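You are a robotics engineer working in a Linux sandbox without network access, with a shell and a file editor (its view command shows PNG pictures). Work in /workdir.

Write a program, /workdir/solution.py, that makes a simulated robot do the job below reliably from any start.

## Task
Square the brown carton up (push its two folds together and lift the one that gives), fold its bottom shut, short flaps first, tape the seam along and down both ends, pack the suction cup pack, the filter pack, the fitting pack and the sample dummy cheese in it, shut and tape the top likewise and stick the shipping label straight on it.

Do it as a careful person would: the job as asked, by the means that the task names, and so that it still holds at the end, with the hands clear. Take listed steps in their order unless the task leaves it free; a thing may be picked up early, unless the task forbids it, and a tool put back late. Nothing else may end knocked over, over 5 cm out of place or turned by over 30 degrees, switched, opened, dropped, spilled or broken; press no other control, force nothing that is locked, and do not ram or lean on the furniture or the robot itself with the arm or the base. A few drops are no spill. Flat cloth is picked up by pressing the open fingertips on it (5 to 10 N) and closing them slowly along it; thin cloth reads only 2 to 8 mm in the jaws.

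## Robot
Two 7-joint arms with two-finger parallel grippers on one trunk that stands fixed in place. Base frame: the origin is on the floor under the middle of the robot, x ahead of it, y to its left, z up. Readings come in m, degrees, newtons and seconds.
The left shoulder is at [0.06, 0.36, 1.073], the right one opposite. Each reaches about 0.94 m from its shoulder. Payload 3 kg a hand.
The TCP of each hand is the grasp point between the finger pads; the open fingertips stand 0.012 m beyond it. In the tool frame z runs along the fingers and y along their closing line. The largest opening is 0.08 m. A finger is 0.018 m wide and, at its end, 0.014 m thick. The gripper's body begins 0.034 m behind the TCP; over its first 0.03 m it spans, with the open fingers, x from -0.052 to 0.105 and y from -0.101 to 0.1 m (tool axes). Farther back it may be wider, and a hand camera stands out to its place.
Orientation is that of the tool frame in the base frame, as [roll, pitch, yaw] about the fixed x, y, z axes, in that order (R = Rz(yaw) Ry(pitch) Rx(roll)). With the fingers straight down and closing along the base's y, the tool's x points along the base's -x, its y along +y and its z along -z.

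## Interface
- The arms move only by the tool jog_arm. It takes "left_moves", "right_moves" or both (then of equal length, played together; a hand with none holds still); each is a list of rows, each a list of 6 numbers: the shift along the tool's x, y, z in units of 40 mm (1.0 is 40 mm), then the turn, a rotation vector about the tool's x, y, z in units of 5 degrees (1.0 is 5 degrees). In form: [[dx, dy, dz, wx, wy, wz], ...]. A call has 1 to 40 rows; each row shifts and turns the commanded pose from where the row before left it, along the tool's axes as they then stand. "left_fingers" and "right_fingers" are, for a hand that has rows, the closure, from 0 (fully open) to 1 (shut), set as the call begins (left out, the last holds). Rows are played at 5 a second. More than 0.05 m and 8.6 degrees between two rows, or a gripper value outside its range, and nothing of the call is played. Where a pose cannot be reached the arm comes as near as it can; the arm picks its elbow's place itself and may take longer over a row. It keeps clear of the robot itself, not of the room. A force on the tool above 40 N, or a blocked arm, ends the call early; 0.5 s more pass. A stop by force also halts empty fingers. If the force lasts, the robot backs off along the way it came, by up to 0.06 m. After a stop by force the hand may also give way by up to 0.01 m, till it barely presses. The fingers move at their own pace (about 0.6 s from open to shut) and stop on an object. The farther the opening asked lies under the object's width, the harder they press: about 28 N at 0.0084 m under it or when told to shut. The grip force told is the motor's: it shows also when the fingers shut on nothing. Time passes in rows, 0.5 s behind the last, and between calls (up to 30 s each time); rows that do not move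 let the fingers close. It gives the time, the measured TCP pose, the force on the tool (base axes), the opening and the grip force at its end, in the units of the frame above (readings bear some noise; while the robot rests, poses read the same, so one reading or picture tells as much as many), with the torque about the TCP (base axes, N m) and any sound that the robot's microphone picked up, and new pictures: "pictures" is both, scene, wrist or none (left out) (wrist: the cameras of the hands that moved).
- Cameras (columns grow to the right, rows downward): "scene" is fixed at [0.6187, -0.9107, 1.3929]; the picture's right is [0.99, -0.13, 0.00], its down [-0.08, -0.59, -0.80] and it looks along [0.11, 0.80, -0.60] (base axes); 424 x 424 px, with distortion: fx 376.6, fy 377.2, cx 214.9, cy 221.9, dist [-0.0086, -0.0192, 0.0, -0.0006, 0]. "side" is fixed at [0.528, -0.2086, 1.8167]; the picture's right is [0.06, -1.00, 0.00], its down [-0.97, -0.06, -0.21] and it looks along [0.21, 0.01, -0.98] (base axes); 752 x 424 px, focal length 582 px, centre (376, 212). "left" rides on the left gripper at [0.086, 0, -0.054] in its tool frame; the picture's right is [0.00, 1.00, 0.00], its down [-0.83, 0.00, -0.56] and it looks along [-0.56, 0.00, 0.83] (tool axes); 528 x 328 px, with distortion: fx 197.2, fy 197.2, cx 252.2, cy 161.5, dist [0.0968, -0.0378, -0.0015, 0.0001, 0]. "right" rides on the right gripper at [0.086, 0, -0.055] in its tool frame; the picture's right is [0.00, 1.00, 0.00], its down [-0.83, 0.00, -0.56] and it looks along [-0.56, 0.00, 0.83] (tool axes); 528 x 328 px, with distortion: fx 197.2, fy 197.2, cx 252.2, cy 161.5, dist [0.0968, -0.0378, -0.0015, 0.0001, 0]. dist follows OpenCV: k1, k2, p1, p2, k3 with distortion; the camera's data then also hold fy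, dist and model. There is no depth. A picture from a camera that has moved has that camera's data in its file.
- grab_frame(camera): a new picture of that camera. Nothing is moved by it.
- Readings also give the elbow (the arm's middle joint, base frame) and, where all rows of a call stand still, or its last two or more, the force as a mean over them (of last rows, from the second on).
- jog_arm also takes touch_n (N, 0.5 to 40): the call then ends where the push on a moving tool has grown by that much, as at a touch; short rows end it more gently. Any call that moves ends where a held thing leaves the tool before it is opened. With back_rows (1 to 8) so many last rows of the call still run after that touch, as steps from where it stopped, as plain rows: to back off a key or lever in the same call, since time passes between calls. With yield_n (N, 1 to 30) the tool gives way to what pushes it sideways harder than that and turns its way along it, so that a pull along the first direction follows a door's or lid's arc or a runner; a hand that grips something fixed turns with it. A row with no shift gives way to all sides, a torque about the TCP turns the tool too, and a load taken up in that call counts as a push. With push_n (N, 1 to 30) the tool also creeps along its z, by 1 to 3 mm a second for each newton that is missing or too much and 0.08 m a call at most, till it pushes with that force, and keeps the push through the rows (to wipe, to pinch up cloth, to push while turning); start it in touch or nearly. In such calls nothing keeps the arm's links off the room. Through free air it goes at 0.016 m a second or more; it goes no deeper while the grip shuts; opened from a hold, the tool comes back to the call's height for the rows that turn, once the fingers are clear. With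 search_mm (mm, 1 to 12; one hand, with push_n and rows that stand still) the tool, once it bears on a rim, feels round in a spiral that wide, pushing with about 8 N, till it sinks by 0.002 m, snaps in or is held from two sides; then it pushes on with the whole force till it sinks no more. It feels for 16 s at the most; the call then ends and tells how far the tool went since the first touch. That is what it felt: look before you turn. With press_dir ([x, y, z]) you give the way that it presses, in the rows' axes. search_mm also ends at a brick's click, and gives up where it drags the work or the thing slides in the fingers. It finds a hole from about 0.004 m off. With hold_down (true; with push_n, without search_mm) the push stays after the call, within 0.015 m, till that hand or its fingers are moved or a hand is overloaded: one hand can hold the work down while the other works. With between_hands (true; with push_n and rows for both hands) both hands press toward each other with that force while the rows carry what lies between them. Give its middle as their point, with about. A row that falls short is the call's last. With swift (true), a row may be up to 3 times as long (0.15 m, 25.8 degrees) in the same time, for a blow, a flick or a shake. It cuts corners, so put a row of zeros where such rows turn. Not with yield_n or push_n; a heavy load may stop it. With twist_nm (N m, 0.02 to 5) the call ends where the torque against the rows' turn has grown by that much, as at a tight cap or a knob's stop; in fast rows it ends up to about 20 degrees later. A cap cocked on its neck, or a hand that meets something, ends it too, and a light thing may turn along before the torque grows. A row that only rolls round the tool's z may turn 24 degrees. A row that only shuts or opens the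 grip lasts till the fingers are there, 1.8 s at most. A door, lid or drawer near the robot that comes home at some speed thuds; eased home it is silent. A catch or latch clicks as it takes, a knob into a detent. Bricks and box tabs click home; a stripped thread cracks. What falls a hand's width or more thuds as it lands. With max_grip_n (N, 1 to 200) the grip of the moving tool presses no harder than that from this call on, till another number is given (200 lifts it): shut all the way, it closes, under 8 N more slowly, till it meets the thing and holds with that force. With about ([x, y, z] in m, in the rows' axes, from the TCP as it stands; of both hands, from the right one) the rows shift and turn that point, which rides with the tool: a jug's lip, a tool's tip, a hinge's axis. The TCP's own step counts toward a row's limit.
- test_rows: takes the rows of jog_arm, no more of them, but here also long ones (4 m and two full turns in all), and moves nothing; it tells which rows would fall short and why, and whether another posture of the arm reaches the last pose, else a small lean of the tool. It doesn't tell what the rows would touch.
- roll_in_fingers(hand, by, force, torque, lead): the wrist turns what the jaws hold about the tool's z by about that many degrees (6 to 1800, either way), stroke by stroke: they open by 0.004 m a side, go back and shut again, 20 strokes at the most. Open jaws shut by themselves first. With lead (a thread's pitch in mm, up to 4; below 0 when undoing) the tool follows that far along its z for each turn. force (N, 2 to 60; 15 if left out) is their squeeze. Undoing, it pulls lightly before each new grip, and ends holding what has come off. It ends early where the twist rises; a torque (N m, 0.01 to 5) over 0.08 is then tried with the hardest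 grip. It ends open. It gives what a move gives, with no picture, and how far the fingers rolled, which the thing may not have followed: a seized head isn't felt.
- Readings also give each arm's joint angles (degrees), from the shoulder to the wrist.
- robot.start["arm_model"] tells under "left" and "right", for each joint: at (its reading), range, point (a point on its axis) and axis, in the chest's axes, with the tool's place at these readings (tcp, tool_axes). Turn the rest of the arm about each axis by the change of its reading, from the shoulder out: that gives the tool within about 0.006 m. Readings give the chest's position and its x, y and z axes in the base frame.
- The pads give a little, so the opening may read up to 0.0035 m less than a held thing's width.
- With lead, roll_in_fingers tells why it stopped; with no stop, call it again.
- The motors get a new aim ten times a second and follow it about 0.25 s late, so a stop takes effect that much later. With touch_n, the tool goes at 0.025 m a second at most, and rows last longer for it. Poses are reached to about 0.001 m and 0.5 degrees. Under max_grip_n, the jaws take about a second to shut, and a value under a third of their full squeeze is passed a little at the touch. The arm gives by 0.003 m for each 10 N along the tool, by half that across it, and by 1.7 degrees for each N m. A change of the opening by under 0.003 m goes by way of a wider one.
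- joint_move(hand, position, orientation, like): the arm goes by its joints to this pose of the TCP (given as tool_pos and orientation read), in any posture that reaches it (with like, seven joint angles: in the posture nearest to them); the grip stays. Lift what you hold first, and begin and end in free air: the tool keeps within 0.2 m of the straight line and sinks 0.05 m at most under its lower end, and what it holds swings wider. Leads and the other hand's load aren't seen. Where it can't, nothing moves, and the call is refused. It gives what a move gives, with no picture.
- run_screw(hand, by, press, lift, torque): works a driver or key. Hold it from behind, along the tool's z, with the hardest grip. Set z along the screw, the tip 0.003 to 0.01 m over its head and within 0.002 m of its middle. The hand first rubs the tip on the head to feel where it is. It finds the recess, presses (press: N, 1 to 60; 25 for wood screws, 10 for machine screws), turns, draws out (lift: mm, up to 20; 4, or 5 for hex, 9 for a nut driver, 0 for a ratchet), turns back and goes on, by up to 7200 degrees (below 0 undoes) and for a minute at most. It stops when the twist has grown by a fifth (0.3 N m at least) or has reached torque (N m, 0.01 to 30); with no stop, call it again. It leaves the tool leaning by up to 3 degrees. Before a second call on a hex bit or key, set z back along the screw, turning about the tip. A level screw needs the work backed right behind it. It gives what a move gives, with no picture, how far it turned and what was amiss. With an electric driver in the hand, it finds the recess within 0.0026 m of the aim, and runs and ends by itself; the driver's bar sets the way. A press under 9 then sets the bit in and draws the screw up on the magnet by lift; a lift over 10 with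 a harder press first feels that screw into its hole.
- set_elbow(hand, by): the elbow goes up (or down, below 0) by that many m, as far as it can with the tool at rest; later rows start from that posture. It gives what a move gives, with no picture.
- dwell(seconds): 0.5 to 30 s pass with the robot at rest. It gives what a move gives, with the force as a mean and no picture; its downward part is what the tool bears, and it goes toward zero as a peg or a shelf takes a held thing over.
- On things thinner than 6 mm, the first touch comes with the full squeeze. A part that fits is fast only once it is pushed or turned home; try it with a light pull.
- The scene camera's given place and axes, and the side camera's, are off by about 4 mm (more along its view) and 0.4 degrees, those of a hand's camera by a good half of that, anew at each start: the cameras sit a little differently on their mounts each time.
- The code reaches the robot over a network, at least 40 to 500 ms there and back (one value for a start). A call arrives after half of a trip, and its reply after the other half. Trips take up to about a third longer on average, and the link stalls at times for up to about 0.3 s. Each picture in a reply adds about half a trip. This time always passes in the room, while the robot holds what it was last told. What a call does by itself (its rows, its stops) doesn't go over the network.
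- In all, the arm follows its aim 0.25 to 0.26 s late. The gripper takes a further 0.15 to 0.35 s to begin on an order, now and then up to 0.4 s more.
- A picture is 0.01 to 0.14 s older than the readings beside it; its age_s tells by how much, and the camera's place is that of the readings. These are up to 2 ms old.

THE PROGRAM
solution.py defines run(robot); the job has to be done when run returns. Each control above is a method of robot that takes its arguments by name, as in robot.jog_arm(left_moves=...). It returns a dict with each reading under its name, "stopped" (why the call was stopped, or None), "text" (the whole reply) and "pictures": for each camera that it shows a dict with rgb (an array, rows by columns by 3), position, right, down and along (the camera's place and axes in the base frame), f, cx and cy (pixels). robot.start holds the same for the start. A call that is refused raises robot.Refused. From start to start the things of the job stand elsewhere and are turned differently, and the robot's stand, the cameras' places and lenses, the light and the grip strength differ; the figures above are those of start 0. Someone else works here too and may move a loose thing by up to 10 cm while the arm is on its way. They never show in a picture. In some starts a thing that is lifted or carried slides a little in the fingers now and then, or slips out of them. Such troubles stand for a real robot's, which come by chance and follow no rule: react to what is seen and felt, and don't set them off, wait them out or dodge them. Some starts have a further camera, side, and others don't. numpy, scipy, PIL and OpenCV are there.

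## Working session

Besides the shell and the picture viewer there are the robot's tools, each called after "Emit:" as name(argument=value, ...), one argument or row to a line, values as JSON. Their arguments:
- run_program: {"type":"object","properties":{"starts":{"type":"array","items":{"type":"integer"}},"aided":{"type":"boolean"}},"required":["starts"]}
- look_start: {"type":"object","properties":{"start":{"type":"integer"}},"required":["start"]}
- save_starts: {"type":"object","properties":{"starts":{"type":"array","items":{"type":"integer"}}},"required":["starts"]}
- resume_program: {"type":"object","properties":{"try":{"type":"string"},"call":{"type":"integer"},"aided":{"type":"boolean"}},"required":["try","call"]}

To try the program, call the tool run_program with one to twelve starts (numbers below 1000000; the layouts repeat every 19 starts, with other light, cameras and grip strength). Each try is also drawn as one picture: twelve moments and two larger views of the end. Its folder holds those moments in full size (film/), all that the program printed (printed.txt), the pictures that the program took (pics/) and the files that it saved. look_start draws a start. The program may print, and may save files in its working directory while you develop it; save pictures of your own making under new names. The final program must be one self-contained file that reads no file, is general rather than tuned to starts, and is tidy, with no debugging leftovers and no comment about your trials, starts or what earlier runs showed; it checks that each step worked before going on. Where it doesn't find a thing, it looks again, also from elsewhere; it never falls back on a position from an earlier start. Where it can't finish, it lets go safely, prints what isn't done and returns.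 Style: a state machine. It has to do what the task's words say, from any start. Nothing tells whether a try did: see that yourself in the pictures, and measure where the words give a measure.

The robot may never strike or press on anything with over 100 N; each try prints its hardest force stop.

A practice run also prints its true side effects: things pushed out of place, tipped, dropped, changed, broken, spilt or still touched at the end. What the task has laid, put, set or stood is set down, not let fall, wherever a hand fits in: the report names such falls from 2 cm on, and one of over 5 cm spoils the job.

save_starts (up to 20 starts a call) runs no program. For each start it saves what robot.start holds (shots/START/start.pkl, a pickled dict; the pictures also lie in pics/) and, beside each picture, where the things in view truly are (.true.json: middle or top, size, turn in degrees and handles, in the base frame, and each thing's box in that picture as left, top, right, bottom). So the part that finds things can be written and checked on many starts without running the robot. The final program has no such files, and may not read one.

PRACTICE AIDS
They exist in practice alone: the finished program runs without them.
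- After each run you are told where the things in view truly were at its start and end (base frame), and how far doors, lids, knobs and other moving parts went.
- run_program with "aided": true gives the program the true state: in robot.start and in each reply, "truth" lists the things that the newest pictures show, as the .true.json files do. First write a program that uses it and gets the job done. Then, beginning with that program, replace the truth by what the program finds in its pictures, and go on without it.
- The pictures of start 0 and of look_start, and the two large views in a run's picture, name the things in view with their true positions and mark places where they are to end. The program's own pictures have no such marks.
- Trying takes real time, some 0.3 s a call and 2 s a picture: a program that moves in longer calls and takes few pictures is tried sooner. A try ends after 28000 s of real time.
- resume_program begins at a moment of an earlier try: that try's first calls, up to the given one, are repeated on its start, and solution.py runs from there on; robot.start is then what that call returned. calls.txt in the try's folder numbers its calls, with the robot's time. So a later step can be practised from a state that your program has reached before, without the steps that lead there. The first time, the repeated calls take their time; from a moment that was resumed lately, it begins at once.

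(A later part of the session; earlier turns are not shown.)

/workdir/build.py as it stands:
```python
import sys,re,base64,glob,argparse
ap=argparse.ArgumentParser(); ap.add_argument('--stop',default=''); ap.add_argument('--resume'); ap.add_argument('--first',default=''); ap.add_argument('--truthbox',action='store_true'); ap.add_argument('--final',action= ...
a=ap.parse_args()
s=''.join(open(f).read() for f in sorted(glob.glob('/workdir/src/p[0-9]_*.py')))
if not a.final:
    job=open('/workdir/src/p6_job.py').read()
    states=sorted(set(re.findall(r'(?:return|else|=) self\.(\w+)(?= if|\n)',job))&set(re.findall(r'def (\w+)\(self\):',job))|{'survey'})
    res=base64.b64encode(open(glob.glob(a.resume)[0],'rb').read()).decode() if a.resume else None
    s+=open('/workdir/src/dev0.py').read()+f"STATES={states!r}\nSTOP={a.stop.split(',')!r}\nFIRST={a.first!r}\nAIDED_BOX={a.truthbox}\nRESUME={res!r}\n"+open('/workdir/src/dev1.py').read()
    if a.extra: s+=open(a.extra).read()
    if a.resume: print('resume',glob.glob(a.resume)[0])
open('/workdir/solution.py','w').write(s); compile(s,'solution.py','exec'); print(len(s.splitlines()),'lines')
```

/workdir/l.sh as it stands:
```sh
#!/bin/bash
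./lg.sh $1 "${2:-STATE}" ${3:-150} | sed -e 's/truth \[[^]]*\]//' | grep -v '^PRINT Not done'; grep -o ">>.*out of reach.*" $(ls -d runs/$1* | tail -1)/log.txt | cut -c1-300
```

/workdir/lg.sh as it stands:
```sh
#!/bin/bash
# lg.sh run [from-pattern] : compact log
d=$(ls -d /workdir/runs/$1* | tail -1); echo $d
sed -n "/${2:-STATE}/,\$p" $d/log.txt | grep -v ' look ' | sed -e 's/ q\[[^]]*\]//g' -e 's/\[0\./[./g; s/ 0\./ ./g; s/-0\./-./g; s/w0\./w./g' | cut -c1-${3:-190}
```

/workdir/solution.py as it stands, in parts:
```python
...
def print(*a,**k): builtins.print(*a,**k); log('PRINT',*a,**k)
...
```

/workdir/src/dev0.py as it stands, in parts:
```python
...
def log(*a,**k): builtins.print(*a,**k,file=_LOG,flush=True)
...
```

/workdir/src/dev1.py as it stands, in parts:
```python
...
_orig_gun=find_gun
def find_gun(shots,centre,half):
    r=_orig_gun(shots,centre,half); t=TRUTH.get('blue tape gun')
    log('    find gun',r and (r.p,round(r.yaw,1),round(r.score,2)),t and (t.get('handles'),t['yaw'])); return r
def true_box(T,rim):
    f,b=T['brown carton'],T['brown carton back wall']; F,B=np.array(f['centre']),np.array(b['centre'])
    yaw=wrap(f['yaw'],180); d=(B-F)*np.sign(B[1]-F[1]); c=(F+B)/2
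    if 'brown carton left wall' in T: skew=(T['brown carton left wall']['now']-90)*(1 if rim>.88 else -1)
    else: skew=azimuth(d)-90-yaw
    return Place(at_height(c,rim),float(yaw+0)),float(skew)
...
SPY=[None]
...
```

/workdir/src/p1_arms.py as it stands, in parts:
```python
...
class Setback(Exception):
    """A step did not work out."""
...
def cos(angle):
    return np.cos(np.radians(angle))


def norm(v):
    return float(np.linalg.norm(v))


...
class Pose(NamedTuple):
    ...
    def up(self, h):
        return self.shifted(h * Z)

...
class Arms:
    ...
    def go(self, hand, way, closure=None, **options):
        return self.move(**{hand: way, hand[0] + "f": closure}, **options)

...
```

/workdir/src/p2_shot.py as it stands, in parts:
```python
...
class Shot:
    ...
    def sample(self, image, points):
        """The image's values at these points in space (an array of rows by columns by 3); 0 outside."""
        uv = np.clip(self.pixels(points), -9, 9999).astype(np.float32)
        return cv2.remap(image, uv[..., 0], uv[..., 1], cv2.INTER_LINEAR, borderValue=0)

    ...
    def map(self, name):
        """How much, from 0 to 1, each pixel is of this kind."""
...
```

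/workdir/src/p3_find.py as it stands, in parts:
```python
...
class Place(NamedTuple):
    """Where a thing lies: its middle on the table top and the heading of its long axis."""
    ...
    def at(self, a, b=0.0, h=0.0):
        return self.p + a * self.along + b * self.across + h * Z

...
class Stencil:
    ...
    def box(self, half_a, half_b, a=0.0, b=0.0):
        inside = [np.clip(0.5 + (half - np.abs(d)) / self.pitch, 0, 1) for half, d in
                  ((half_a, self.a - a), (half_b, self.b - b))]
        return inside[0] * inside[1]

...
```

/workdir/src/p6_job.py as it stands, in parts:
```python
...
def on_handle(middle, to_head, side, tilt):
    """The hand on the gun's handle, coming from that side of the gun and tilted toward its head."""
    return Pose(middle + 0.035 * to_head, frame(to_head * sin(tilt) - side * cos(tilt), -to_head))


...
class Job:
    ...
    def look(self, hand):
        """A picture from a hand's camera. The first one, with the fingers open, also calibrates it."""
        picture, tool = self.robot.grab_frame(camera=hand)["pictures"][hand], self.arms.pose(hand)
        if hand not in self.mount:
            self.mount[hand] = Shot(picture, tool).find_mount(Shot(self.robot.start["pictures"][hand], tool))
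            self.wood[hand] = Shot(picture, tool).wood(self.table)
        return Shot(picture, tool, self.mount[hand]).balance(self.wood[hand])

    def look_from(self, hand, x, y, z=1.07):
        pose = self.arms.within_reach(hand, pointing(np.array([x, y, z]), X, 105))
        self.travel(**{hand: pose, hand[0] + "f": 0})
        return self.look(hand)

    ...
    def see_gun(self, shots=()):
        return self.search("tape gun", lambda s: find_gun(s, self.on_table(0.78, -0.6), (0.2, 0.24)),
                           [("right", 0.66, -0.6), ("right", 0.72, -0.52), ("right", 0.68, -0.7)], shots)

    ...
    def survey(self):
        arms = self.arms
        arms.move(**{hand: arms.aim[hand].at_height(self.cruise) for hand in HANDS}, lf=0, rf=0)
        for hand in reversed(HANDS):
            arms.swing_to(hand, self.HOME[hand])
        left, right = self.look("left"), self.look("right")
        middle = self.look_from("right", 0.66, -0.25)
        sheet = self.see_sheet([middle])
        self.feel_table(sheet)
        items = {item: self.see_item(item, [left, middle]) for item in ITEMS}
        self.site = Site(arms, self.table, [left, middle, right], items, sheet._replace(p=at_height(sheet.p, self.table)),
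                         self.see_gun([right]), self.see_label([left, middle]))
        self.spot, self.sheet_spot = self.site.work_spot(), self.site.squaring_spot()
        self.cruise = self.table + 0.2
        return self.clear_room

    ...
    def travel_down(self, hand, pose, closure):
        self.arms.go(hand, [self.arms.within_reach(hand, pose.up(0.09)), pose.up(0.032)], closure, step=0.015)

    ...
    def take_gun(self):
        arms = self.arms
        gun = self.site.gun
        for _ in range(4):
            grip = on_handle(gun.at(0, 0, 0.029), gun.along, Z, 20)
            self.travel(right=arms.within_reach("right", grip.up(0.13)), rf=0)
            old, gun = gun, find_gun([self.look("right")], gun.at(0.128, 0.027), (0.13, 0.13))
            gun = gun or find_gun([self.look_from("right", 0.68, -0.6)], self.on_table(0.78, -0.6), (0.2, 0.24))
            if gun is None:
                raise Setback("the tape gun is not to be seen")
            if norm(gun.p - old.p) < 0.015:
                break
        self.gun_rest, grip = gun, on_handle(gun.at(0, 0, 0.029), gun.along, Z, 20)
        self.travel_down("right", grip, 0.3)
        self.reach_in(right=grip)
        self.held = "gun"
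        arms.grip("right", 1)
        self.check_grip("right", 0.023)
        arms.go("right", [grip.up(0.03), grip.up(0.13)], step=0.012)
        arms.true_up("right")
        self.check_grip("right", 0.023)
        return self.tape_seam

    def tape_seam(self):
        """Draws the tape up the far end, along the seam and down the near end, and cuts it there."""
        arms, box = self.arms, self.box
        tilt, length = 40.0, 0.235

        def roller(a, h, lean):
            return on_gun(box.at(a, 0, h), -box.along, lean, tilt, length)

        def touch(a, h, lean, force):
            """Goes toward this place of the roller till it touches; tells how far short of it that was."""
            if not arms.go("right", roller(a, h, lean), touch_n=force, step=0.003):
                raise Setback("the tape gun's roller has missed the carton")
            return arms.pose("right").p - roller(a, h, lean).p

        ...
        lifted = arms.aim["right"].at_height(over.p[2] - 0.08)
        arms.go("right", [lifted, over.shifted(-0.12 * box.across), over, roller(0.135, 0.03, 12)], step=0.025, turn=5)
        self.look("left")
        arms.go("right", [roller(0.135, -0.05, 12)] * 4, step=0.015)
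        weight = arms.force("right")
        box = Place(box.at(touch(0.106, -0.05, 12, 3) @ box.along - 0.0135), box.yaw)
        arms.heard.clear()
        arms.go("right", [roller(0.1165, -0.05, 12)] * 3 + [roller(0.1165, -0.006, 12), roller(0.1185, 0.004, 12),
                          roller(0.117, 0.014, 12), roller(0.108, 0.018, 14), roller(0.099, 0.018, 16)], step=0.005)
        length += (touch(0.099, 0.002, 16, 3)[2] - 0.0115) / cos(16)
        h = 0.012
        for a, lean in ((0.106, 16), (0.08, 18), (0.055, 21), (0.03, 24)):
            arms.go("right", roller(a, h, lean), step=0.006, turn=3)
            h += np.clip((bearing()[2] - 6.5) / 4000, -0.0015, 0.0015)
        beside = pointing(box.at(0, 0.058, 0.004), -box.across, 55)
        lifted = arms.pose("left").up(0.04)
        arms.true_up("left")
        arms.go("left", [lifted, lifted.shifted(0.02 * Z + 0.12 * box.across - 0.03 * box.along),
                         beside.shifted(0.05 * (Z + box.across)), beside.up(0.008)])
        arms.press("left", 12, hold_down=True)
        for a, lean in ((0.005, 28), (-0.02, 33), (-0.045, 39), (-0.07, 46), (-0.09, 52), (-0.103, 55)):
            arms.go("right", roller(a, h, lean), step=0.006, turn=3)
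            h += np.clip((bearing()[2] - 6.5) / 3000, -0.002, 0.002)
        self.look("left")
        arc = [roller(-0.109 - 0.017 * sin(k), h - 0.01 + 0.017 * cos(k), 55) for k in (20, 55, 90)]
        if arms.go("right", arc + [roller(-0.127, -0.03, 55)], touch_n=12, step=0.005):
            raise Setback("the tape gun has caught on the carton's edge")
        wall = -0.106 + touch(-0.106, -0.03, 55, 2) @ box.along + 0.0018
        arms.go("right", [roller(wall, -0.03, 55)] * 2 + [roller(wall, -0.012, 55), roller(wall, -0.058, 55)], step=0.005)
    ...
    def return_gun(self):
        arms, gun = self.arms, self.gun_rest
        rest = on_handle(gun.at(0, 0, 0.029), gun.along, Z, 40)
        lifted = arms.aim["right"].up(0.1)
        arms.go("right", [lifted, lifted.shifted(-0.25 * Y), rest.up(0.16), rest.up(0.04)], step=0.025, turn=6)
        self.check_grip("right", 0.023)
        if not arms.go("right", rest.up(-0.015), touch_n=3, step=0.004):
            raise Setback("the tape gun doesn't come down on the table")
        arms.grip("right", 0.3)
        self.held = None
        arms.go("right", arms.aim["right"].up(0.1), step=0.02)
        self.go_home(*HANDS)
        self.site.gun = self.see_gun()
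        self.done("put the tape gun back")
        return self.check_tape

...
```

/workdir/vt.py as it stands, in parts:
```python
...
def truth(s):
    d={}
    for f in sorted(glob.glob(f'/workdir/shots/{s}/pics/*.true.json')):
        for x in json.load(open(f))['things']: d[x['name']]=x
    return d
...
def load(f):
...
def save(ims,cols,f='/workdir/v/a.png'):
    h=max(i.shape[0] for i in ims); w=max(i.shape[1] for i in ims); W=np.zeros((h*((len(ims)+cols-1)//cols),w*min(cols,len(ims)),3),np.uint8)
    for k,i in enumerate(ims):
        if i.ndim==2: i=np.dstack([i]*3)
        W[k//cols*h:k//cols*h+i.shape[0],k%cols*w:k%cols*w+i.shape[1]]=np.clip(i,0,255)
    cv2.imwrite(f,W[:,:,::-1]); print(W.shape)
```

View /workdir/v/a.png

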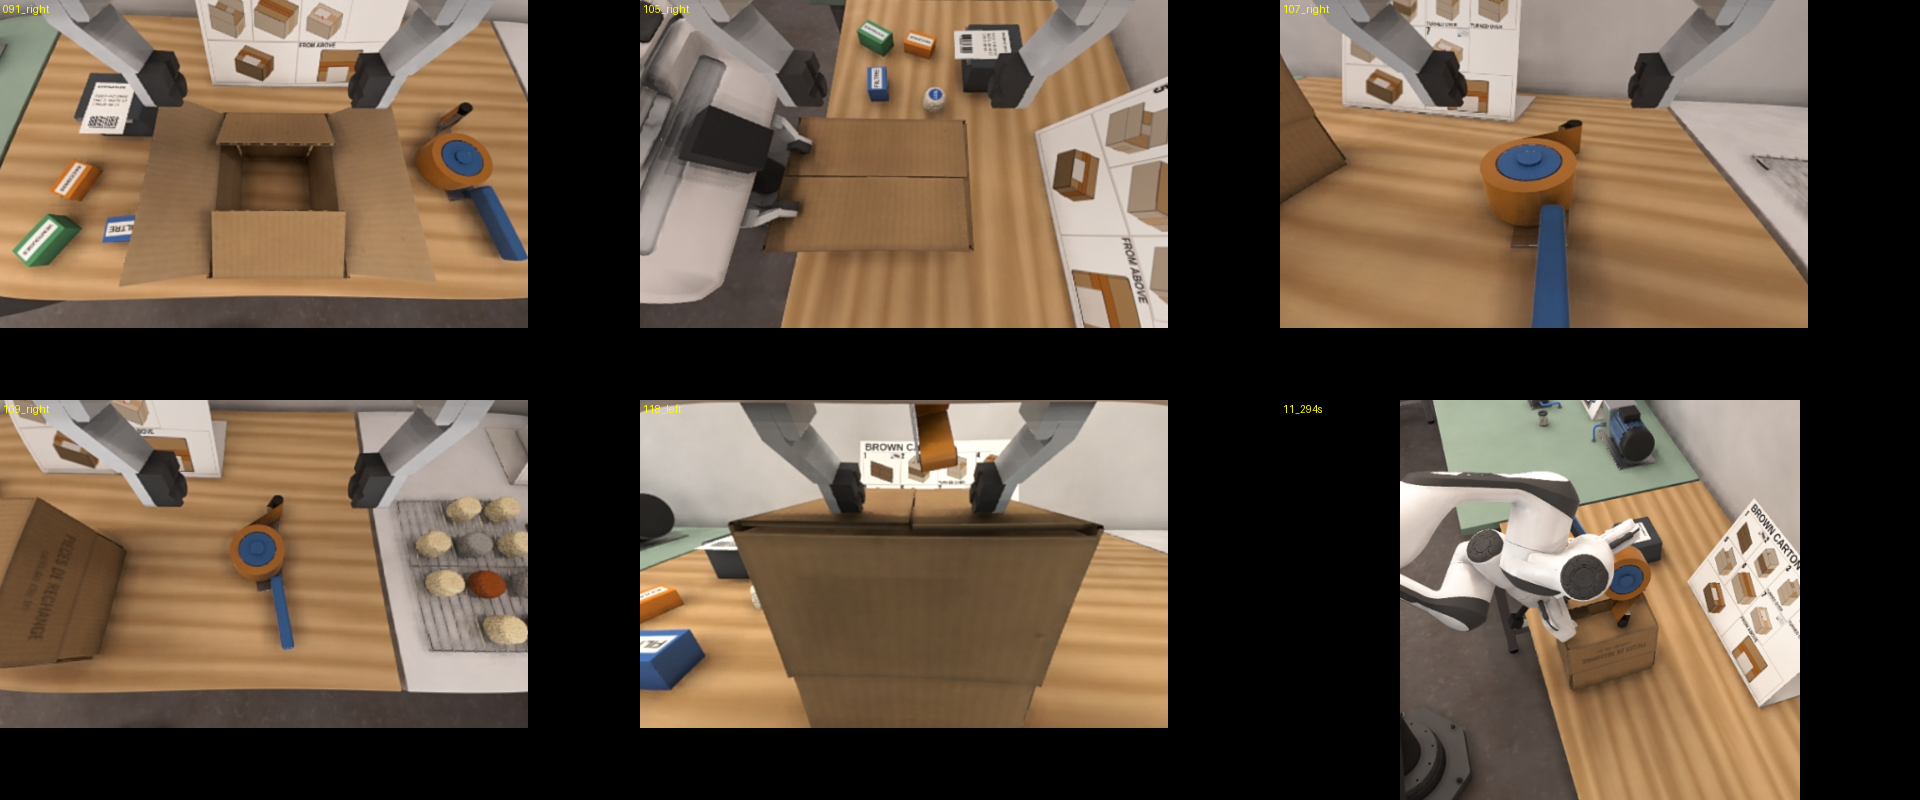

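```bash
cd /workdir; for r in 020 021 022; do echo == $r; sed -n '/^def run/,$p' runs/${r}_start2/solution.py | cut -c1-260; cut -c1-330 runs/${r}_start2/log.txt | head -24; done; python3 - <<'E'
from vt import *
S=load('runs/041_start2/shot_088_left.pkl'); print(S.truth.get('blue tape gun')); print(S.tool)
E
```

```text
== 020
def run(robot):
    g=Rig(robot); C,yaw=box(g); B=Box(C,yaw%360-180,.912); print(B.C,B.s)
    S=aim(B.at(-.082,0,.006),B.s,60)
    g.move(left=[flap(B,1,-.03,b,38,r=.05) for b in (70,45,20)]+[up(flap(B,1,-.03,20,38,r=.05),.06),off(S,.085*Z-.01*B.s),up(S,.01)],lf=.3,step=.015); fb(g,'str')
    g.move(left=[g.cmd['left']]*12,push_n=16,press_dir=list(S[1].T@-Z),hold_down=True); fb(g,'hold'); print(g.meas('left')[0])
    g.move(right=[off(g.cmd['right'],.05*Z-.03*B.n),(np.array([.66,-.6,1.0]),DOWN)],rf=.2); g.grab('right')
    G=g.truth['blue tape gun']; H=np.array(G['handles'][0]); a=rot(Z,G['yaw'])@X
    p,R=hand(H,a,Z,20)
    g.move(right=[(p+.08*Z,R),(p,R)]); g.move(right=[(p,R)]*5,rf=1); rb(g,'grip')
    g.move(right=[(p+.03*Z,R),(p+.12*Z,R)],step=.01)
    t=-B.s; P=B.at(.109+.012,0,-.05)
    g.move(right=[(p+.3*Z,R),gun(P+.09*Z-.02*t,t,12),gun(P-.02*t,t,12)],step=.02,ang=5); g.show('wall'); g.grab('scene'); print(g.truth['blue tape gun'])
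    g.move(right=gun(P+.015*t,t,12),touch_n=3,step=.003); rb(g,'touch'); fb(g,'')
[ 0.691 -0.168  0.912] [1. 0. 0.]
str [-0.5  0.1  2.7] [ 0.3 -0.2  4.7]    truth [0.695, -0.091, 0.864] 180.0 90 bb=87 bt=-1 bw=92 fb=80 lb=89 lw=88 rb=90 rt=0 rw=88
hold [-2.8  0.2 16.5] [ 0.2 -0.2 -0.1]    truth [0.695, -0.091, 0.864] 180.0 90 bb=90 bt=0 bw=92 fb=90 lb=90 lw=88 rb=90 rt=0 rw=88
[ 0.6038 -0.1678  0.9282]
== 021
def run(robot):
    g=Rig(robot); B=Box([.692,-.168],0,.912)
    H=np.array([.655,-.62,.769]); a=rot(Z,10)@X
    p,R=hand(H,a,Z,20)
    g.move(right=[(p+.08*Z,R),(p,R)]); g.move(right=[(p,R)]*5,rf=1); rb(g,'grip')
    g.move(right=[(p+.03*Z,R),(p+.12*Z,R)],step=.01)
    t=-B.s; P=B.at(.109+.012,0,-.05)
    g.move(right=[(p+.3*Z,R),gun(P+.09*Z-.02*t,t,12),gun(P-.02*t,t,12)],step=.02,ang=5); g.show('wall'); g.grab('scene'); print(g.truth.get('blue tape gun'))
    g.move(right=gun(P+.015*t,t,12),touch_n=3,step=.003); rb(g,'touch'); fb(g,'')
    p,R=g.meas('right'); print(p-gun(P,t,12)[0])
    for k in (1,2,3):
        g.move(right=[(p+.001*k*t,R)]*4); rb(g,'push')
    for k in (1,2,3,4):
        g.move(right=[(p+.003*t+.01*k*Z,R)]*4,step=.004); rb(g,'up')
    fb(g,''); g.grab('side')
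[grip] [0.6906, -0.6141, 0.769] F[0.2, 0.1, 0.2] T[0.05, 0.13, 0.07] w0.022 Fl[-2.5, -1.4, 16.3]
[wall] t=304.4 stop=None
    l [0.604, -0.1682, 0.9283] [-179.9, 30.1, -180.0] F [-3.0, 0.6, 16.4] T [0.07, 0.06, 0.02] w 0.056 0.1 q [62.1, 39.4, -18.9, 92.1, -20.4, 31.4, 65.1]
    r [0.8244, -0.1684, 1.0642] [158.1, -55.1, 108.1] F [-0.6, 0.1, -3.9] T [-0.07, 0.15, -0.04] w 0.0218 28.7 q [18.3, 43.8, -23.8, 69.3, 77.4, 77.7, 59.8]
{'name': 'blue tape gun', 'centre': [0.854, -0.159, 1.013], 'size': [0.307, 0.125, 0.058], 'yaw': 34.0, 'tilt': 98, 'foot_top_z': [0.847, 1.179], 'handles': [[0.817, -0.172, 1.1]]}
STOP stopped in row 10 (right hand): the force on the tool changed by as much as was asked; the
[touch] [0.8016, -0.1679, 1.0632] F[1.7, 0.4, -4.1] T[-0.09, -0.11, -0.08] w0.0218 Fl[-2.6, -0.4, 17.1]
 [-2.6 -0.4 17.1] [ 1.7  0.4 -4.1]    truth [0.695, -0.091, 0.864] 180.0 90 bb=90 bt=0 bw=92 fb=90 lb=90 rb=90 rt=0 rw=88
[-0.0021  0.0001 -0.0013]
[push] [0.8016, -0.1676, 1.0631] F[3.1, -0.7, -2.4] T[-0.03, -0.51, -0.13] w0.0221 Fl[-1.6, -1.3, 16.9]
[push] [0.8008, -0.1679, 1.0628] F[3.2, 0.0, -3.5] T[-0.12, -0.5, -0.14] w0.0221 Fl[-1.7, 0.6, 16.0]
[push] [0.8001, -0.1678, 1.0631] F[4.1, -0.5, -3.7] T[-0.12, -0.64, -0.16] w0.0221 Fl[-2.6, 0.3, 16.1]
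[up] [0.8001, -0.1686, 1.0733] F[3.1, -0.3, -2.9] T[-0.11, -0.6, -0.14] w0.0221 Fl[-1.8, -0.6, 15.9]
[up] [0.7999, -0.1687, 1.0835] F[5.2, 0.6, -4.5] T[-0.1, -0.58, -0.16] w0.0221 Fl[-2.5, 1.0, 17.1]
[up] [0.8004, -0.1694, 1.0933] F[2.8, 1.0, -4.9] T[-0.09, -0.47, -0.14] w0.0221 Fl[-2.6, -0.2, 17.1]
[up] [0.8016, -0.1689, 1.1038] F[2.7, -0.4, -4.7] T[-0.08, -0.37, -0.11] w0.0221 Fl[-1.9, -0.7, 17.2]
 [-1.9 -0.7 17.2] [ 2.7 -0.4 -4.7]    truth [0.695, -0.091, 0.864] 180.0 90 bb=90 bt=0 bw=92 fb=90 lb=90 rb=90 rt=0 rw=88
== 022
def run(robot):
    g=Rig(robot); B=Box([.692,-.168],0,.912); t=-B.s; K=25
    P=B.at(.109+.012,0,-.05); g.grab('right')
    g.move(right=gun(P-.02*t,t,12,K)); g.grab('scene'); print(g.truth.get('blue tape gun'))
    g.move(right=gun(P+.015*t,t,12,K),touch_n=3,step=.003); rb(g,'touch')
    p,R=g.meas('right'); e=p-gun(P,t,12,K)[0]; print(e); e[1:]=0
    def go(P,lam,tag): g.move(right=[gun(P+e,t,lam,K)]*4,step=.004); rb(g,tag)
    for k in (2,4,6): go(P+.001*k*t,12,'push')
    for k in (1,2,3,4,5): go(P+.006*t+.01*k*Z,12,'up')
    E=B.at(.109,0,.002)
    for b in (30,60,90): go(E+.012*(-t*np.cos(np.radians(b))+Z*np.sin(np.radians(b)))+.005*t*np.cos(np.radians(b))-.002*Z,12,'edge')
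    for k in (1,2,4,7): go(E+.01*Z+.01*k*t,12,'top')
    fb(g,''); g.grab('side'); g.grab('left'); print(g.truth.get('blue tape gun')); print([k for k in g.truth if 'tape' in k])
{'name': 'blue tape gun', 'centre': [0.851, -0.151, 1.014], 'size': [0.307, 0.125, 0.058], 'yaw': 55.0, 'tilt': 105, 'foot_top_z': [0.849, 1.179], 'handles': [[0.816, -0.177, 1.099]]}
STOP stopped in row 8 (right hand): the force on the tool changed by as much as was asked; the 
[touch] [0.806, -0.1692, 1.0639] F[1.6, -0.9, -3.7] T[-0.18, -0.23, -0.16] w0.0219 Fl[-2.5, -0.4, 17.3]
[ 0.0023 -0.0012 -0.0006]
[push] [0.8049, -0.1674, 1.0651] F[4.1, -0.1, -4.3] T[-0.2, -0.68, -0.28] w0.0217 Fl[-1.3, -0.4, 16.1]
[push] [0.803, -0.1675, 1.0651] F[4.4, -1.0, -5.1] T[-0.13, -0.77, -0.28] w0.0221 Fl[-2.6, -0.5, 16.0]
[push] [0.8012, -0.1674, 1.0651] F[5.3, 0.7, -3.8] T[-0.08, -0.82, -0.3] w0.0222 Fl[-2.3, 0.5, 17.1]
[up] [0.8002, -0.1677, 1.0747] F[5.5, -0.1, -4.0] T[-0.14, -0.77, -0.32] w0.0223 Fl[-1.2, 0.4, 16.4]
[up] [0.8005, -0.1678, 1.0846] F[3.9, 0.4, -4.7] T[-0.12, -0.67, -0.29] w0.0223 Fl[-2.6, -0.3, 17.1]
[up] [0.8009, -0.1679, 1.0954] F[4.6, -0.7, -4.4] T[-0.14, -0.6, -0.27] w0.0223 Fl[-2.1, 0.4, 16.9]
[up] [0.8011, -0.1669, 1.1055] F[2.5, -0.9, -3.2] T[-0.01, -0.34, -0.16] w0.0223 Fl[-2.0, -0.7, 16.2]
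[up] [0.801, -0.1677, 1.1166] F[1.2, -0.3, -1.2] T[-0.01, -0.16, -0.08] w0.0223 Fl[-2.2, -0.4, 16.1]
[edge] [0.8005, -0.1672, 1.1214] F[0.1, 0.2, -4.5] T[-0.1, 0.11, -0.03] w0.0219 Fl[-1.8, -0.8, 16.5]
[edge] [0.7979, -0.167, 1.1265] F[-0.1, 0.6, -4.1] T[-0.12, 0.13, -0.01] w0.0219 Fl[-1.7, -0.8, 16.3]
[edge] [0.794, -0.1665, 1.1279] F[-0.1, 0.1, -4.3] T[-0.09, 0.12, 0.03] w0.0219 Fl[-2.1, 0.7, 16.5]
[top] [0.7836, -0.1671, 1.1279] F[-0.4, 0.1, -4.1] T[-0.06, 0.13, -0.02] w0.0219 Fl[-2.3, 0.3, 16.9]
[top] [0.7743, -0.167, 1.1278] F[-0.5, 0.4, -3.7] T[-0.08, 0.12, 0.0] w0.0219 Fl[-3.2, -0.7, 16.7]
[top] [0.7542, -0.1668, 1.1286] F[0.0, -0.4, -4.8] T[-0.11, 0.17, -0.01] w0.0219 Fl[-2.0, -0.2, 17.3]
[top] [0.7236, -0.1679, 1.1296] F[-1.4, -0.4, -4.6] T[-0.1, 0.17, -0.05] w0.0219 Fl[-1.3, -0.4, 15.7]
 [-1.3 -0.4 15.7] [-1.4 -0.4 -4.6]    truth [0.695, -0.091, 0.864] 180.0 90 bb=90 bt=0 bw=92 fb=90 lb=90 rb=90 rt=0 rw=88
{'name': 'blue tape gun', 'centre': [0.751, -0.152, 1.078], 'size': [0.307, 0.125, 0.058], 'yaw': 54.0, 'tilt': 104, 'foot_top_z': [0.913, 1.243], 'handles': [[0.717, -0.176, 1.164]]}
['blue tape gun']
{'name': 'blue tape gun', 'centre': [0.849, -0.214, 1.095], 'size': [0.307, 0.125, 0.058], 'yaw': -38.0, 'tilt': 81, 'foot_top_z': [0.929, 1.261], 'handles': [[0.812, -0.199, 1.181]]}
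Pose(p=array([ 0.605, -0.213,  0.928]), R=array([[-0.863, -0.017,  0.504],
       [-0.015,  1.   ,  0.007],
       [-0.505, -0.002, -0.863]]))
```

```bash
cd /workdir; cat > /tmp/b.py <<'E'
from vt import *
S=load('runs/041_start2/shot_088_left.pkl'); box=Place(*S.extra['box']); print(box)
c=box.at(.135,0,.03)
b=np.arange(.08,-.0801,-.001); h=np.arange(.08,-.0401,-.001)
G=c+b[None,:,None]*box.across+h[:,None,None]*Z
ims=[S.sample(S.colour,G),255*S.sample(S.map('orange'),G),255*S.sample(S.map('wood'),G)]
print(S.sample(S.colour,G)[[40,60,70,80,85],110], S.sample(S.colour,G)[[115,118],60])
save([cv2.resize(i,None,fx=3,fy=3) for i in ims],3)
E
rm -f v/a.png; PYTHONPATH=. python3 /tmp/b.py
```

```text
Traceback (most recent call last):
  File "/tmp/b.py", line 1, in <module>
    from vt import *
  File "/workdir/vt.py", line 3, in <module>
    if os.path.exists(f'/workdir/src/{f}.py'): exec(open(f'/workdir/src/{f}.py').read())
                                               ~~~~^^^^^^^^^^^^^^^^^^^^^^^^^^^^^^^^^^^^^
  File "<string>", line 9, in <module>
ModuleNotFoundError: No module named 'cv2'
```

View /workdir/v/a.png

```text
The path /workdir/v/a.png does not exist. Please provide a valid path.
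```

```bash
cd /workdir; rm -f v/a.png; python3 - < /tmp/b.py
```

```text
Place(p=array([ 0.693, -0.209,  0.912]), yaw=1.0, score=0.0)
[[108.042  61.267  14.028]
 [201.879 120.596  37.525]
 [191.898 117.392  47.552]
 [137.934  81.107  30.186]
 [138.874  91.694  52.505]] [[205.377 155.828 101.477]
 [203.419 153.411  99.605]]
(363, 1449, 3)
```

View /workdir/v/a.png

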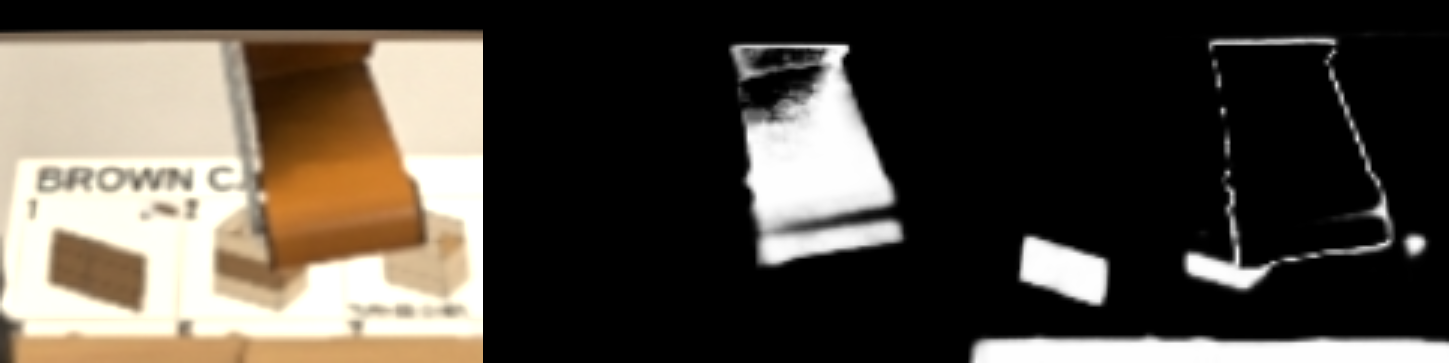

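```bash
cd /workdir; python3 - <<'E'
f='src/p3_find.py'; s=open(f).read()
s=s.replace('''


def find_gun''','''

def find_gun''')
s+='''

def find_roller(shot, expected, across):
    """How far to the left of its expected place the taped roller hangs, seen from along the seam; or None."""
    steps = 0.001 * np.arange(-100, 101)
    grid = expected + steps[None, :, None] * across + steps[60:140, None, None] * Z
    kernel = np.full((32, 76), -1.0, np.float32)
    kernel[10:, 14:-14] = 1
    match = cv2.matchTemplate(shot.sample(shot.map("orange"), grid), kernel / np.sum(kernel > 0), cv2.TM_CCORR)
    _, score, _, (column, _) = cv2.minMaxLoc(match)
    return steps[column + 38] - 0.0005 if score > 0.45 else None
'''
open(f,'w').write(s)
f='src/p6_job.py'; s=open(f).read()
def rep(a,b):
    global s
    assert s.count(a)==1,(s.count(a),a); s=s.replace(a,b)
rep('middle + 0.035 * to_head','middle + 0.026 * to_head')
i=s.index('        gun = self.site.gun\n        for _ in range(4):'); j=s.index('        self.travel_down("right", grip, 0.3)')
s=s[:i]+'''        old = self.site.gun
        gun = self.site.gun = self.see_gun([self.look_from("right", *old.at(0.05)[:2], self.table + 0.24)])
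        if norm(gun.p - old.p) > 0.02 and self.tries["take_gun"] < 12:
            return self.take_gun
        grip = on_handle(gun.at(0, 0, 0.029), gun.along, Z, 22)
'''+s[j:]
rep('''        arms.go("right", [grip.up(0.03), grip.up(0.13)], step=0.012)
''','''        self.gun_tilt = 41.0
        arms.go("right", [grip.up(0.03)] + [grip.up(0.14)] * 5, step=0.012)
''')
rep('''        tilt, length = 40.0, 0.235
''','''        length = 0.235
''')
rep('-box.along, lean, tilt, length)','-box.along, lean, self.gun_tilt, length)')
rep('''        self.look("left")
        arms.go("right", [roller(0.135, -0.05, 12)] * 4, step=0.015)
''','''        for _ in range(4):
            aside = find_roller(self.look("left"), box.at(0.135, 0, 0.03), box.across)
            if aside is None or abs(aside) < 0.0025:
                break
            self.gun_tilt += np.degrees(aside / 0.209)
            arms.go("right", [roller(0.135, 0.03, 12)] * 2, turn=3)
        if aside is None or abs(aside) > 0.005:
            raise Setback("the tape gun's roller is not to be seen over the seam")
        arms.go("right", [roller(0.135, -0.05, 12)] * 4, step=0.015)
''')
rep('roller(0.108, 0.018, 14), roller(0.099, 0.018, 16)]','roller(0.108, 0.018, 12), roller(0.099, 0.018, 12)]')
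rep('(touch(0.099, 0.002, 16, 3)[2] - 0.0115) / cos(16)','(touch(0.099, 0.002, 12, 3)[2] - 0.0115) / cos(12)')
rep('((0.106, 16), (0.08, 18), (0.055, 21), (0.03, 24))','((0.106, 12), (0.085, 12), (0.06, 12), (0.038, 12))')
rep('((0.005, 28), (-0.02, 33), (-0.045, 39), (-0.07, 46), (-0.09, 52), (-0.103, 55))','((0.015, 18), (-0.015, 27), (-0.045, 37), (-0.07, 45), (-0.09, 52), (-0.103, 55))')
rep('arms, gun = self.arms, self.gun_rest','arms, gun = self.arms, self.site.gun')
rep('gun.along, Z, 40)','gun.along, Z, self.gun_tilt)')
open(f,'w').write(s)
f='src/dev1.py'; s=open(f).read()
rep('''def true_box(''','''_orig_roller=find_roller
def find_roller(*a):
    r=_orig_roller(*a); t=SPY[0].fresh.get('blue tape gun'); log('    roller',r,'tilt',SPY[0].job.gun_tilt,t and t.get('tilt')); return r
def true_box(''')
open(f,'w').write(s)
E
cat >> /tmp/b.py <<'E'
print(find_roller(S,c,box.across))
E
python3 - < /tmp/b.py | tail -1; python3 build.py --truthbox --stop pack_top --resume 'runs/041_start2/state_077*'; grep -n "" runs/041_start2/calls.txt | sed -n '12,16p'
```

```text
(363, 1449, 3)
resume runs/041_start2/state_077_take_gun.pkl
1696 lines
12:12 25.7 s grab_frame
13:13 29.3 s jog_arm
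14:14 31.1 s jog_arm
15:15 33.5 s jog_arm
16:16 37.8 s jog_armTraceback (most recent call last):
  File "<stdin>", line 9, in <module>
  File "<string>", line 168, in find_roller
cv2.error: OpenCV(4.12.0) /io/opencv/modules/imgproc/src/templmatch.cpp:1168: error: (-215:Assertion failed) (depth == CV_8U || depth == CV_32F) && type == _templ.type() && _img.dims() <= 2 in function 'matchTemplate'
```

Emit:
resume_program(
  try="041_start2",
  call=77,
  aided=true,
)

```text
start 2: the program crashed; ended at 264 s after 9 calls; force stops 0; side effects: sp carton back bottom is still touched; sp carton front bottom is still touched; sp gun is still touched; picture: runs/042_start2/film.png
truly, at the start (base frame, m): brown carton middle [0.665, -0.135, 0.742], turned -91.0 degrees; suction cup pack middle [0.629, 0.198, 0.758], turned 148.0 degrees; brown carton inside top [0.623, -0.134, 0.818], turned -91.0 degrees; filter pack middle [0.646, 0.057, 0.76], turned 95.0 degrees; fitting pack middle [0.74, 0.186, 0.754], turned 160.0 degrees; sample dummy cheese middle [0.776, 0.021, 0.758], turned -95.0 degrees; shipping label middle [0.87, 0.115, 0.815], turned -90.0 degrees; brown carton back bottom flap middle [0.576, -0.283, 0.751], turned to 0.0 degrees (shut 90.0, open 0.0); brown carton right bottom flap middle [0.579, -0.313, 0.744], turned to -0.0 degrees (shut 90.0, open 0.0); brown carton front bottom flap middle [0.579, -0.133, 0.742], turned to 0.0 degrees (shut 90.0, open 0.0); brown carton left bottom flap middle [0.584, -0.103, 0.748], turned to 0.0 degrees (shut 90.0, open 0.0); brown carton back wall middle [0.662, -0.285, 0.751], turned to 178.0 degrees (shut 90.0, open 0.0); brown carton right wall middle [0.662, -0.315, 0.744], turned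 to 2.0 degrees (shut 90.0, open 0.0); brown carton left wall middle [0.666, -0.105, 0.748], turned to 2.0 degrees (shut 90.0, open 0.0); brown carton back top flap middle [0.749, -0.287, 0.751], turned to 0.0 degrees (shut 90.0, open 0.0); brown carton right top flap middle [0.744, -0.317, 0.744], turned to -0.0 degrees (shut 90.0, open 0.0)
truly, at the end (base frame, m): brown carton middle [0.692, -0.285, 0.864], turned 1.0 degrees; suction cup pack middle [0.629, 0.198, 0.758], turned 148.0 degrees; brown carton inside top [0.691, -0.208, 0.906], turned 1.0 degrees; filter pack middle [0.646, 0.057, 0.76], turned 95.0 degrees; fitting pack middle [0.74, 0.186, 0.754], turned 160.0 degrees; sample dummy cheese middle [0.776, 0.021, 0.758], turned -95.0 degrees; shipping label middle [0.87, 0.115, 0.815], turned -90.0 degrees; brown carton left bottom flap middle [0.624, -0.21, 0.908], turned to 90.0 degrees (shut 90.0, open 0.0); brown carton left wall middle [0.586, -0.209, 0.864], turned to 88.5 degrees (shut 90.0, open 0.0); blue tape gun middle [0.847, -0.212, 1.092], turned -12.0 degrees; brown carton front bottom flap middle [0.691, -0.247, 0.912], turned to 90.3 degrees (shut 90.0, open 0.0); brown carton back bottom flap middle [0.694, -0.169, 0.912], turned to 90.3 degrees (shut 90.0, open 0.0); brown carton back wall middle [0.694, -0.131, 0.864], turned to 91.5 degrees (shut 90.0, open 0.0); brown carton left top flap middle [0.586, -0.209, 0.781], turned to 0.0 degrees (shut 90.0, open 0.0); brown carton right bottom flap middle [0.762, -0.206, 0.908], turned to 90.0 degrees (shut 90.0, open 0.0); brown carton front top flap middle [0.692, -0.285, 0.778], turned to 0.1 degrees (shut 90.0, open 0.0)
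truly, parts that move: brown carton back bottom flap turns from 90 (shut) to 0 (open) degrees: 0 at the start, -54 to 90.3 on the way, 90.3 at the end; brown carton right bottom flap turns from 90 (shut) to 0 (open) degrees: -0 at the start, -0 to 95.9 on the way, 90 at the end; brown carton front bottom flap turns from 90 (shut) to 0 (open) degrees: 0 at the start, -55.6 to 90.3 on the way, 90.3 at the end; brown carton left bottom flap turns from 90 (shut) to 0 (open) degrees: 0 at the start, 0 to 96.1 on the way, 90 at the end; brown carton back wall turns from 90 (shut) to 0 (open) degrees: 178 at the start, 90.7 to 178 on the way, 91.5 at the end; brown carton right wall turns from 90 (shut) to 0 (open) degrees: 2 at the start, 2 to 89.3 on the way, 88.5 at the end; brown carton left wall turns from 90 (shut) to 0 (open) degrees: 2 at the start, 2 to 89.3 on the way, 88.5 at the end; brown carton back top flap turns from 90 (shut) to 0 (open) degrees: 0 at the start, 0 to 3.3 on the way, 2.1 at the end
Traceback (most recent call last):
  File "solution.py", line 1694, in run
    try: job.run()
         ~~~~~~~^^
  File "solution.py", line 919, in run
    state = state()
  File "solution.py", line 1684, in g
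    return f(self)
  File "solution.py", line 1350, in tape_seam
    aside = find_roller(self.look("left"), box.at(0.135, 0, 0.03), box.across)
  File "solution.py", line 1626, in find_roller
    r=_orig_roller(*a); t=SPY[0].fresh.get('blue tape gun'); log('    roller',r,'tilt',SPY[0].job.gun_tilt,t and t.get('tilt')); return r
  File "solution.py", line 553, in find_roller
    match = cv2.matchTemplate(shot.sample(shot.map("orange"), grid), kernel / np.sum(kernel > 0), cv2.TM_CCORR)
cv2.error: OpenCV(4.12.0) /io/opencv/modules/imgproc/src/templmatch.cpp:1168: error: (-215:Assertion failed) (depth == CV_8U || depth == CV_32F) && type == _templ.type() && _img.dims() <= 2 in function 'matchTemplate'
```

```bash
cd /workdir; ./l.sh 042
```

```text
/workdir/runs/042_start2
STATE take_gun call 77 t=235
# 78 travel:939 t=240 R[.707 -.610 .994] F[0 0 0] w.0801
    find gun (array([ .6566, -.6187,  .7398]), np.float64(10.0), .82) None
# 80 travel_down:1071 t=244 R[.682 -.614 .801] F[-0 -0 0] w.0559
# 81 reach_in:954 t=246 R[.683 -.614 .768] F[-1 1 -0] w.0559
# 82 take_gun:1320 t=248 R[.682 -.615 .767] F[-0 1 2] w.0220
# 83 take_gun:1323 t=253 R[.683 -.613 .909] F[1 0 -4] w.0220
STATE tape_seam call 83 t=253
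# 84 tape_seam:1348 t=262 R[.771 -.209 1.195] F[-0 0 -3] w.0220
# 85 tape_seam:1348 t=263 R[.816 -.209 1.153] F[1 -0 -4] w.0220
Traceback (most recent call last):
  File "solution.py", line 1694, in run
    try: job.run()
         ~~~~~~~^^
  File "solution.py", line 919, in run
    state = state()
  File "solution.py", line 1684, in g
    return f(self)
  File "solution.py", line 1350, in tape_seam
    aside = find_roller(self.look("left"), box.at(0.135, 0, .03), box.across)
  File "solution.py", line 1626, in find_roller
    r=_orig_roller(*a); t=SPY[0].fresh.get('blue tape gun'); log('    roller',r,'tilt',SPY[0].job.gun_tilt,t and t.get('tilt')); return r
  File "solution.py", line 553, in find_roller
    match = cv2.matchTemplate(shot.sample(shot.map("orange"), grid), kernel / np.sum(kernel > 0), cv2.TM_CCORR)
cv2.error: OpenCV(4.12.0) /io/opencv/modules/imgproc/src/templmatch.cpp:1168: error: (-215:Assertion failed) (depth == CV_8U || depth == CV_32F) && ty
```

```bash
cd /workdir; sed -i 's|kernel / np.sum(kernel > 0), cv2.TM_CCORR|kernel / kernel.clip(0).sum(), cv2.TM_CCORR|' src/p3_find.py; cat >> /tmp/b.py <<'E'
S=load('runs/042_start2/shot_086_left.pkl'); print(find_roller(S,c,box.across),S.truth.get('blue tape gun'))
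E
python3 - < /tmp/b.py | tail -2; python3 build.py --truthbox --stop pack_top --resume 'runs/042_start2/state_083*'
```

```text
-0.0335
-0.0155 {'name': 'blue tape gun', 'centre': [0.847, -0.212, 1.092], 'size': [0.307, 0.125, 0.058], 'yaw': -12.0, 'tilt': 87, 'foot_top_z': [0.928, 1.257], 'handles': [[0.81, -0.209, 1.18]]}
resume runs/042_start2/state_083_tape_seam.pkl
1696 lines
```

Emit:
resume_program(
  try="042_start2",
  call=83,
  aided=true,
)

```text
start 2: the program ran to its end; ended at 410 s after 61 calls; force stops 0; side effects: none; picture: runs/043_start2/film.png
truly, at the start (base frame, m): brown carton middle [0.665, -0.135, 0.742], turned -91.0 degrees; suction cup pack middle [0.629, 0.198, 0.758], turned 148.0 degrees; brown carton inside top [0.623, -0.134, 0.818], turned -91.0 degrees; filter pack middle [0.646, 0.057, 0.76], turned 95.0 degrees; fitting pack middle [0.74, 0.186, 0.754], turned 160.0 degrees; sample dummy cheese middle [0.776, 0.021, 0.758], turned -95.0 degrees; shipping label middle [0.87, 0.115, 0.815], turned -90.0 degrees; brown carton back bottom flap middle [0.576, -0.283, 0.751], turned to 0.0 degrees (shut 90.0, open 0.0); brown carton right bottom flap middle [0.579, -0.313, 0.744], turned to -0.0 degrees (shut 90.0, open 0.0); brown carton front bottom flap middle [0.579, -0.133, 0.742], turned to 0.0 degrees (shut 90.0, open 0.0); brown carton left bottom flap middle [0.584, -0.103, 0.748], turned to 0.0 degrees (shut 90.0, open 0.0); brown carton back wall middle [0.662, -0.285, 0.751], turned to 178.0 degrees (shut 90.0, open 0.0); brown carton right wall middle [0.662, -0.315, 0.744], turned to 2.0 degrees (shut 90.0, open 0.0); brown carton left wall middle [0.666, -0.105, 0.748], turned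 to 2.0 degrees (shut 90.0, open 0.0); brown carton back top flap middle [0.749, -0.287, 0.751], turned to 0.0 degrees (shut 90.0, open 0.0); brown carton right top flap middle [0.744, -0.317, 0.744], turned to -0.0 degrees (shut 90.0, open 0.0)
truly, at the end (base frame, m): brown carton middle [0.695, -0.287, 0.79], turned -179.0 degrees; suction cup pack middle [0.629, 0.198, 0.758], turned 148.0 degrees; filter pack middle [0.646, 0.057, 0.76], turned 95.0 degrees; fitting pack middle [0.74, 0.186, 0.754], turned 160.0 degrees; sample dummy cheese middle [0.776, 0.021, 0.758], turned -95.0 degrees; shipping label middle [0.87, 0.115, 0.815], turned -90.0 degrees; brown carton back top flap middle [0.688, -0.102, 0.86], turned to -54.7 degrees (shut 90.0, open 0.0); brown carton front top flap middle [0.696, -0.318, 0.86], turned to -55.0 degrees (shut 90.0, open 0.0); brown carton back wall middle [0.688, -0.134, 0.79], turned to 91.6 degrees (shut 90.0, open 0.0); brown carton right top flap middle [0.585, -0.213, 0.872], turned to -0.0 degrees (shut 90.0, open 0.0); brown carton left top flap middle [0.799, -0.208, 0.872], turned to 0.0 degrees (shut 90.0, open 0.0); brown carton back bottom flap middle [0.689, -0.172, 0.742], turned to 90.0 degrees (shut 90.0, open 0.0); brown carton front bottom flap middle [0.695, -0.249, 0.742], turned to 90.1 degrees (shut 90.0, open 0.0); brown carton right wall middle [0.585, -0.212, 0.79], turned to 88.4 degrees (shut 90.0, open 0.0); brown carton left wall middle [0.799, -0.208, 0.79], turned to 88.4 degrees (shut 90.0, open 0.0); brown carton right bottom flap middle [0.623, -0.211, 0.746], turned to 89.8 degrees (shut 90.0, open 0.0)
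truly, parts that move: brown carton back bottom flap turns from 90 (shut) to 0 (open) degrees: 0 at the start, 0 to 90.3 on the way, 90 at the end; brown carton right bottom flap turns from 90 (shut) to 0 (open) degrees: -0 at the start, -0 to 90 on the way, 89.8 at the end; brown carton front bottom flap turns from 90 (shut) to 0 (open) degrees: 0 at the start, 0 to 90.3 on the way, 90.1 at the end; brown carton left bottom flap turns from 90 (shut) to 0 (open) degrees: 0 at the start, 0 to 90 on the way, 89.8 at the end; brown carton back wall turns from 90 (shut) to 0 (open) degrees: 178 at the start, 91.5 to 178 on the way, 91.6 at the end; brown carton right wall turns from 90 (shut) to 0 (open) degrees: 2 at the start, 2 to 88.5 on the way, 88.4 at the end; brown carton left wall turns from 90 (shut) to 0 (open) degrees: 2 at the start, 2 to 88.5 on the way, 88.4 at the end; brown carton back top flap turns from 90 (shut) to 0 (open) degrees: 0 at the start, -107.6 to 0 on the way, -54.7 at the end
Not done: pack the suction cup pack; pack the filter pack; pack the fitting pack; pack the sample dummy cheese; shut and tape its top; stick the label on
```

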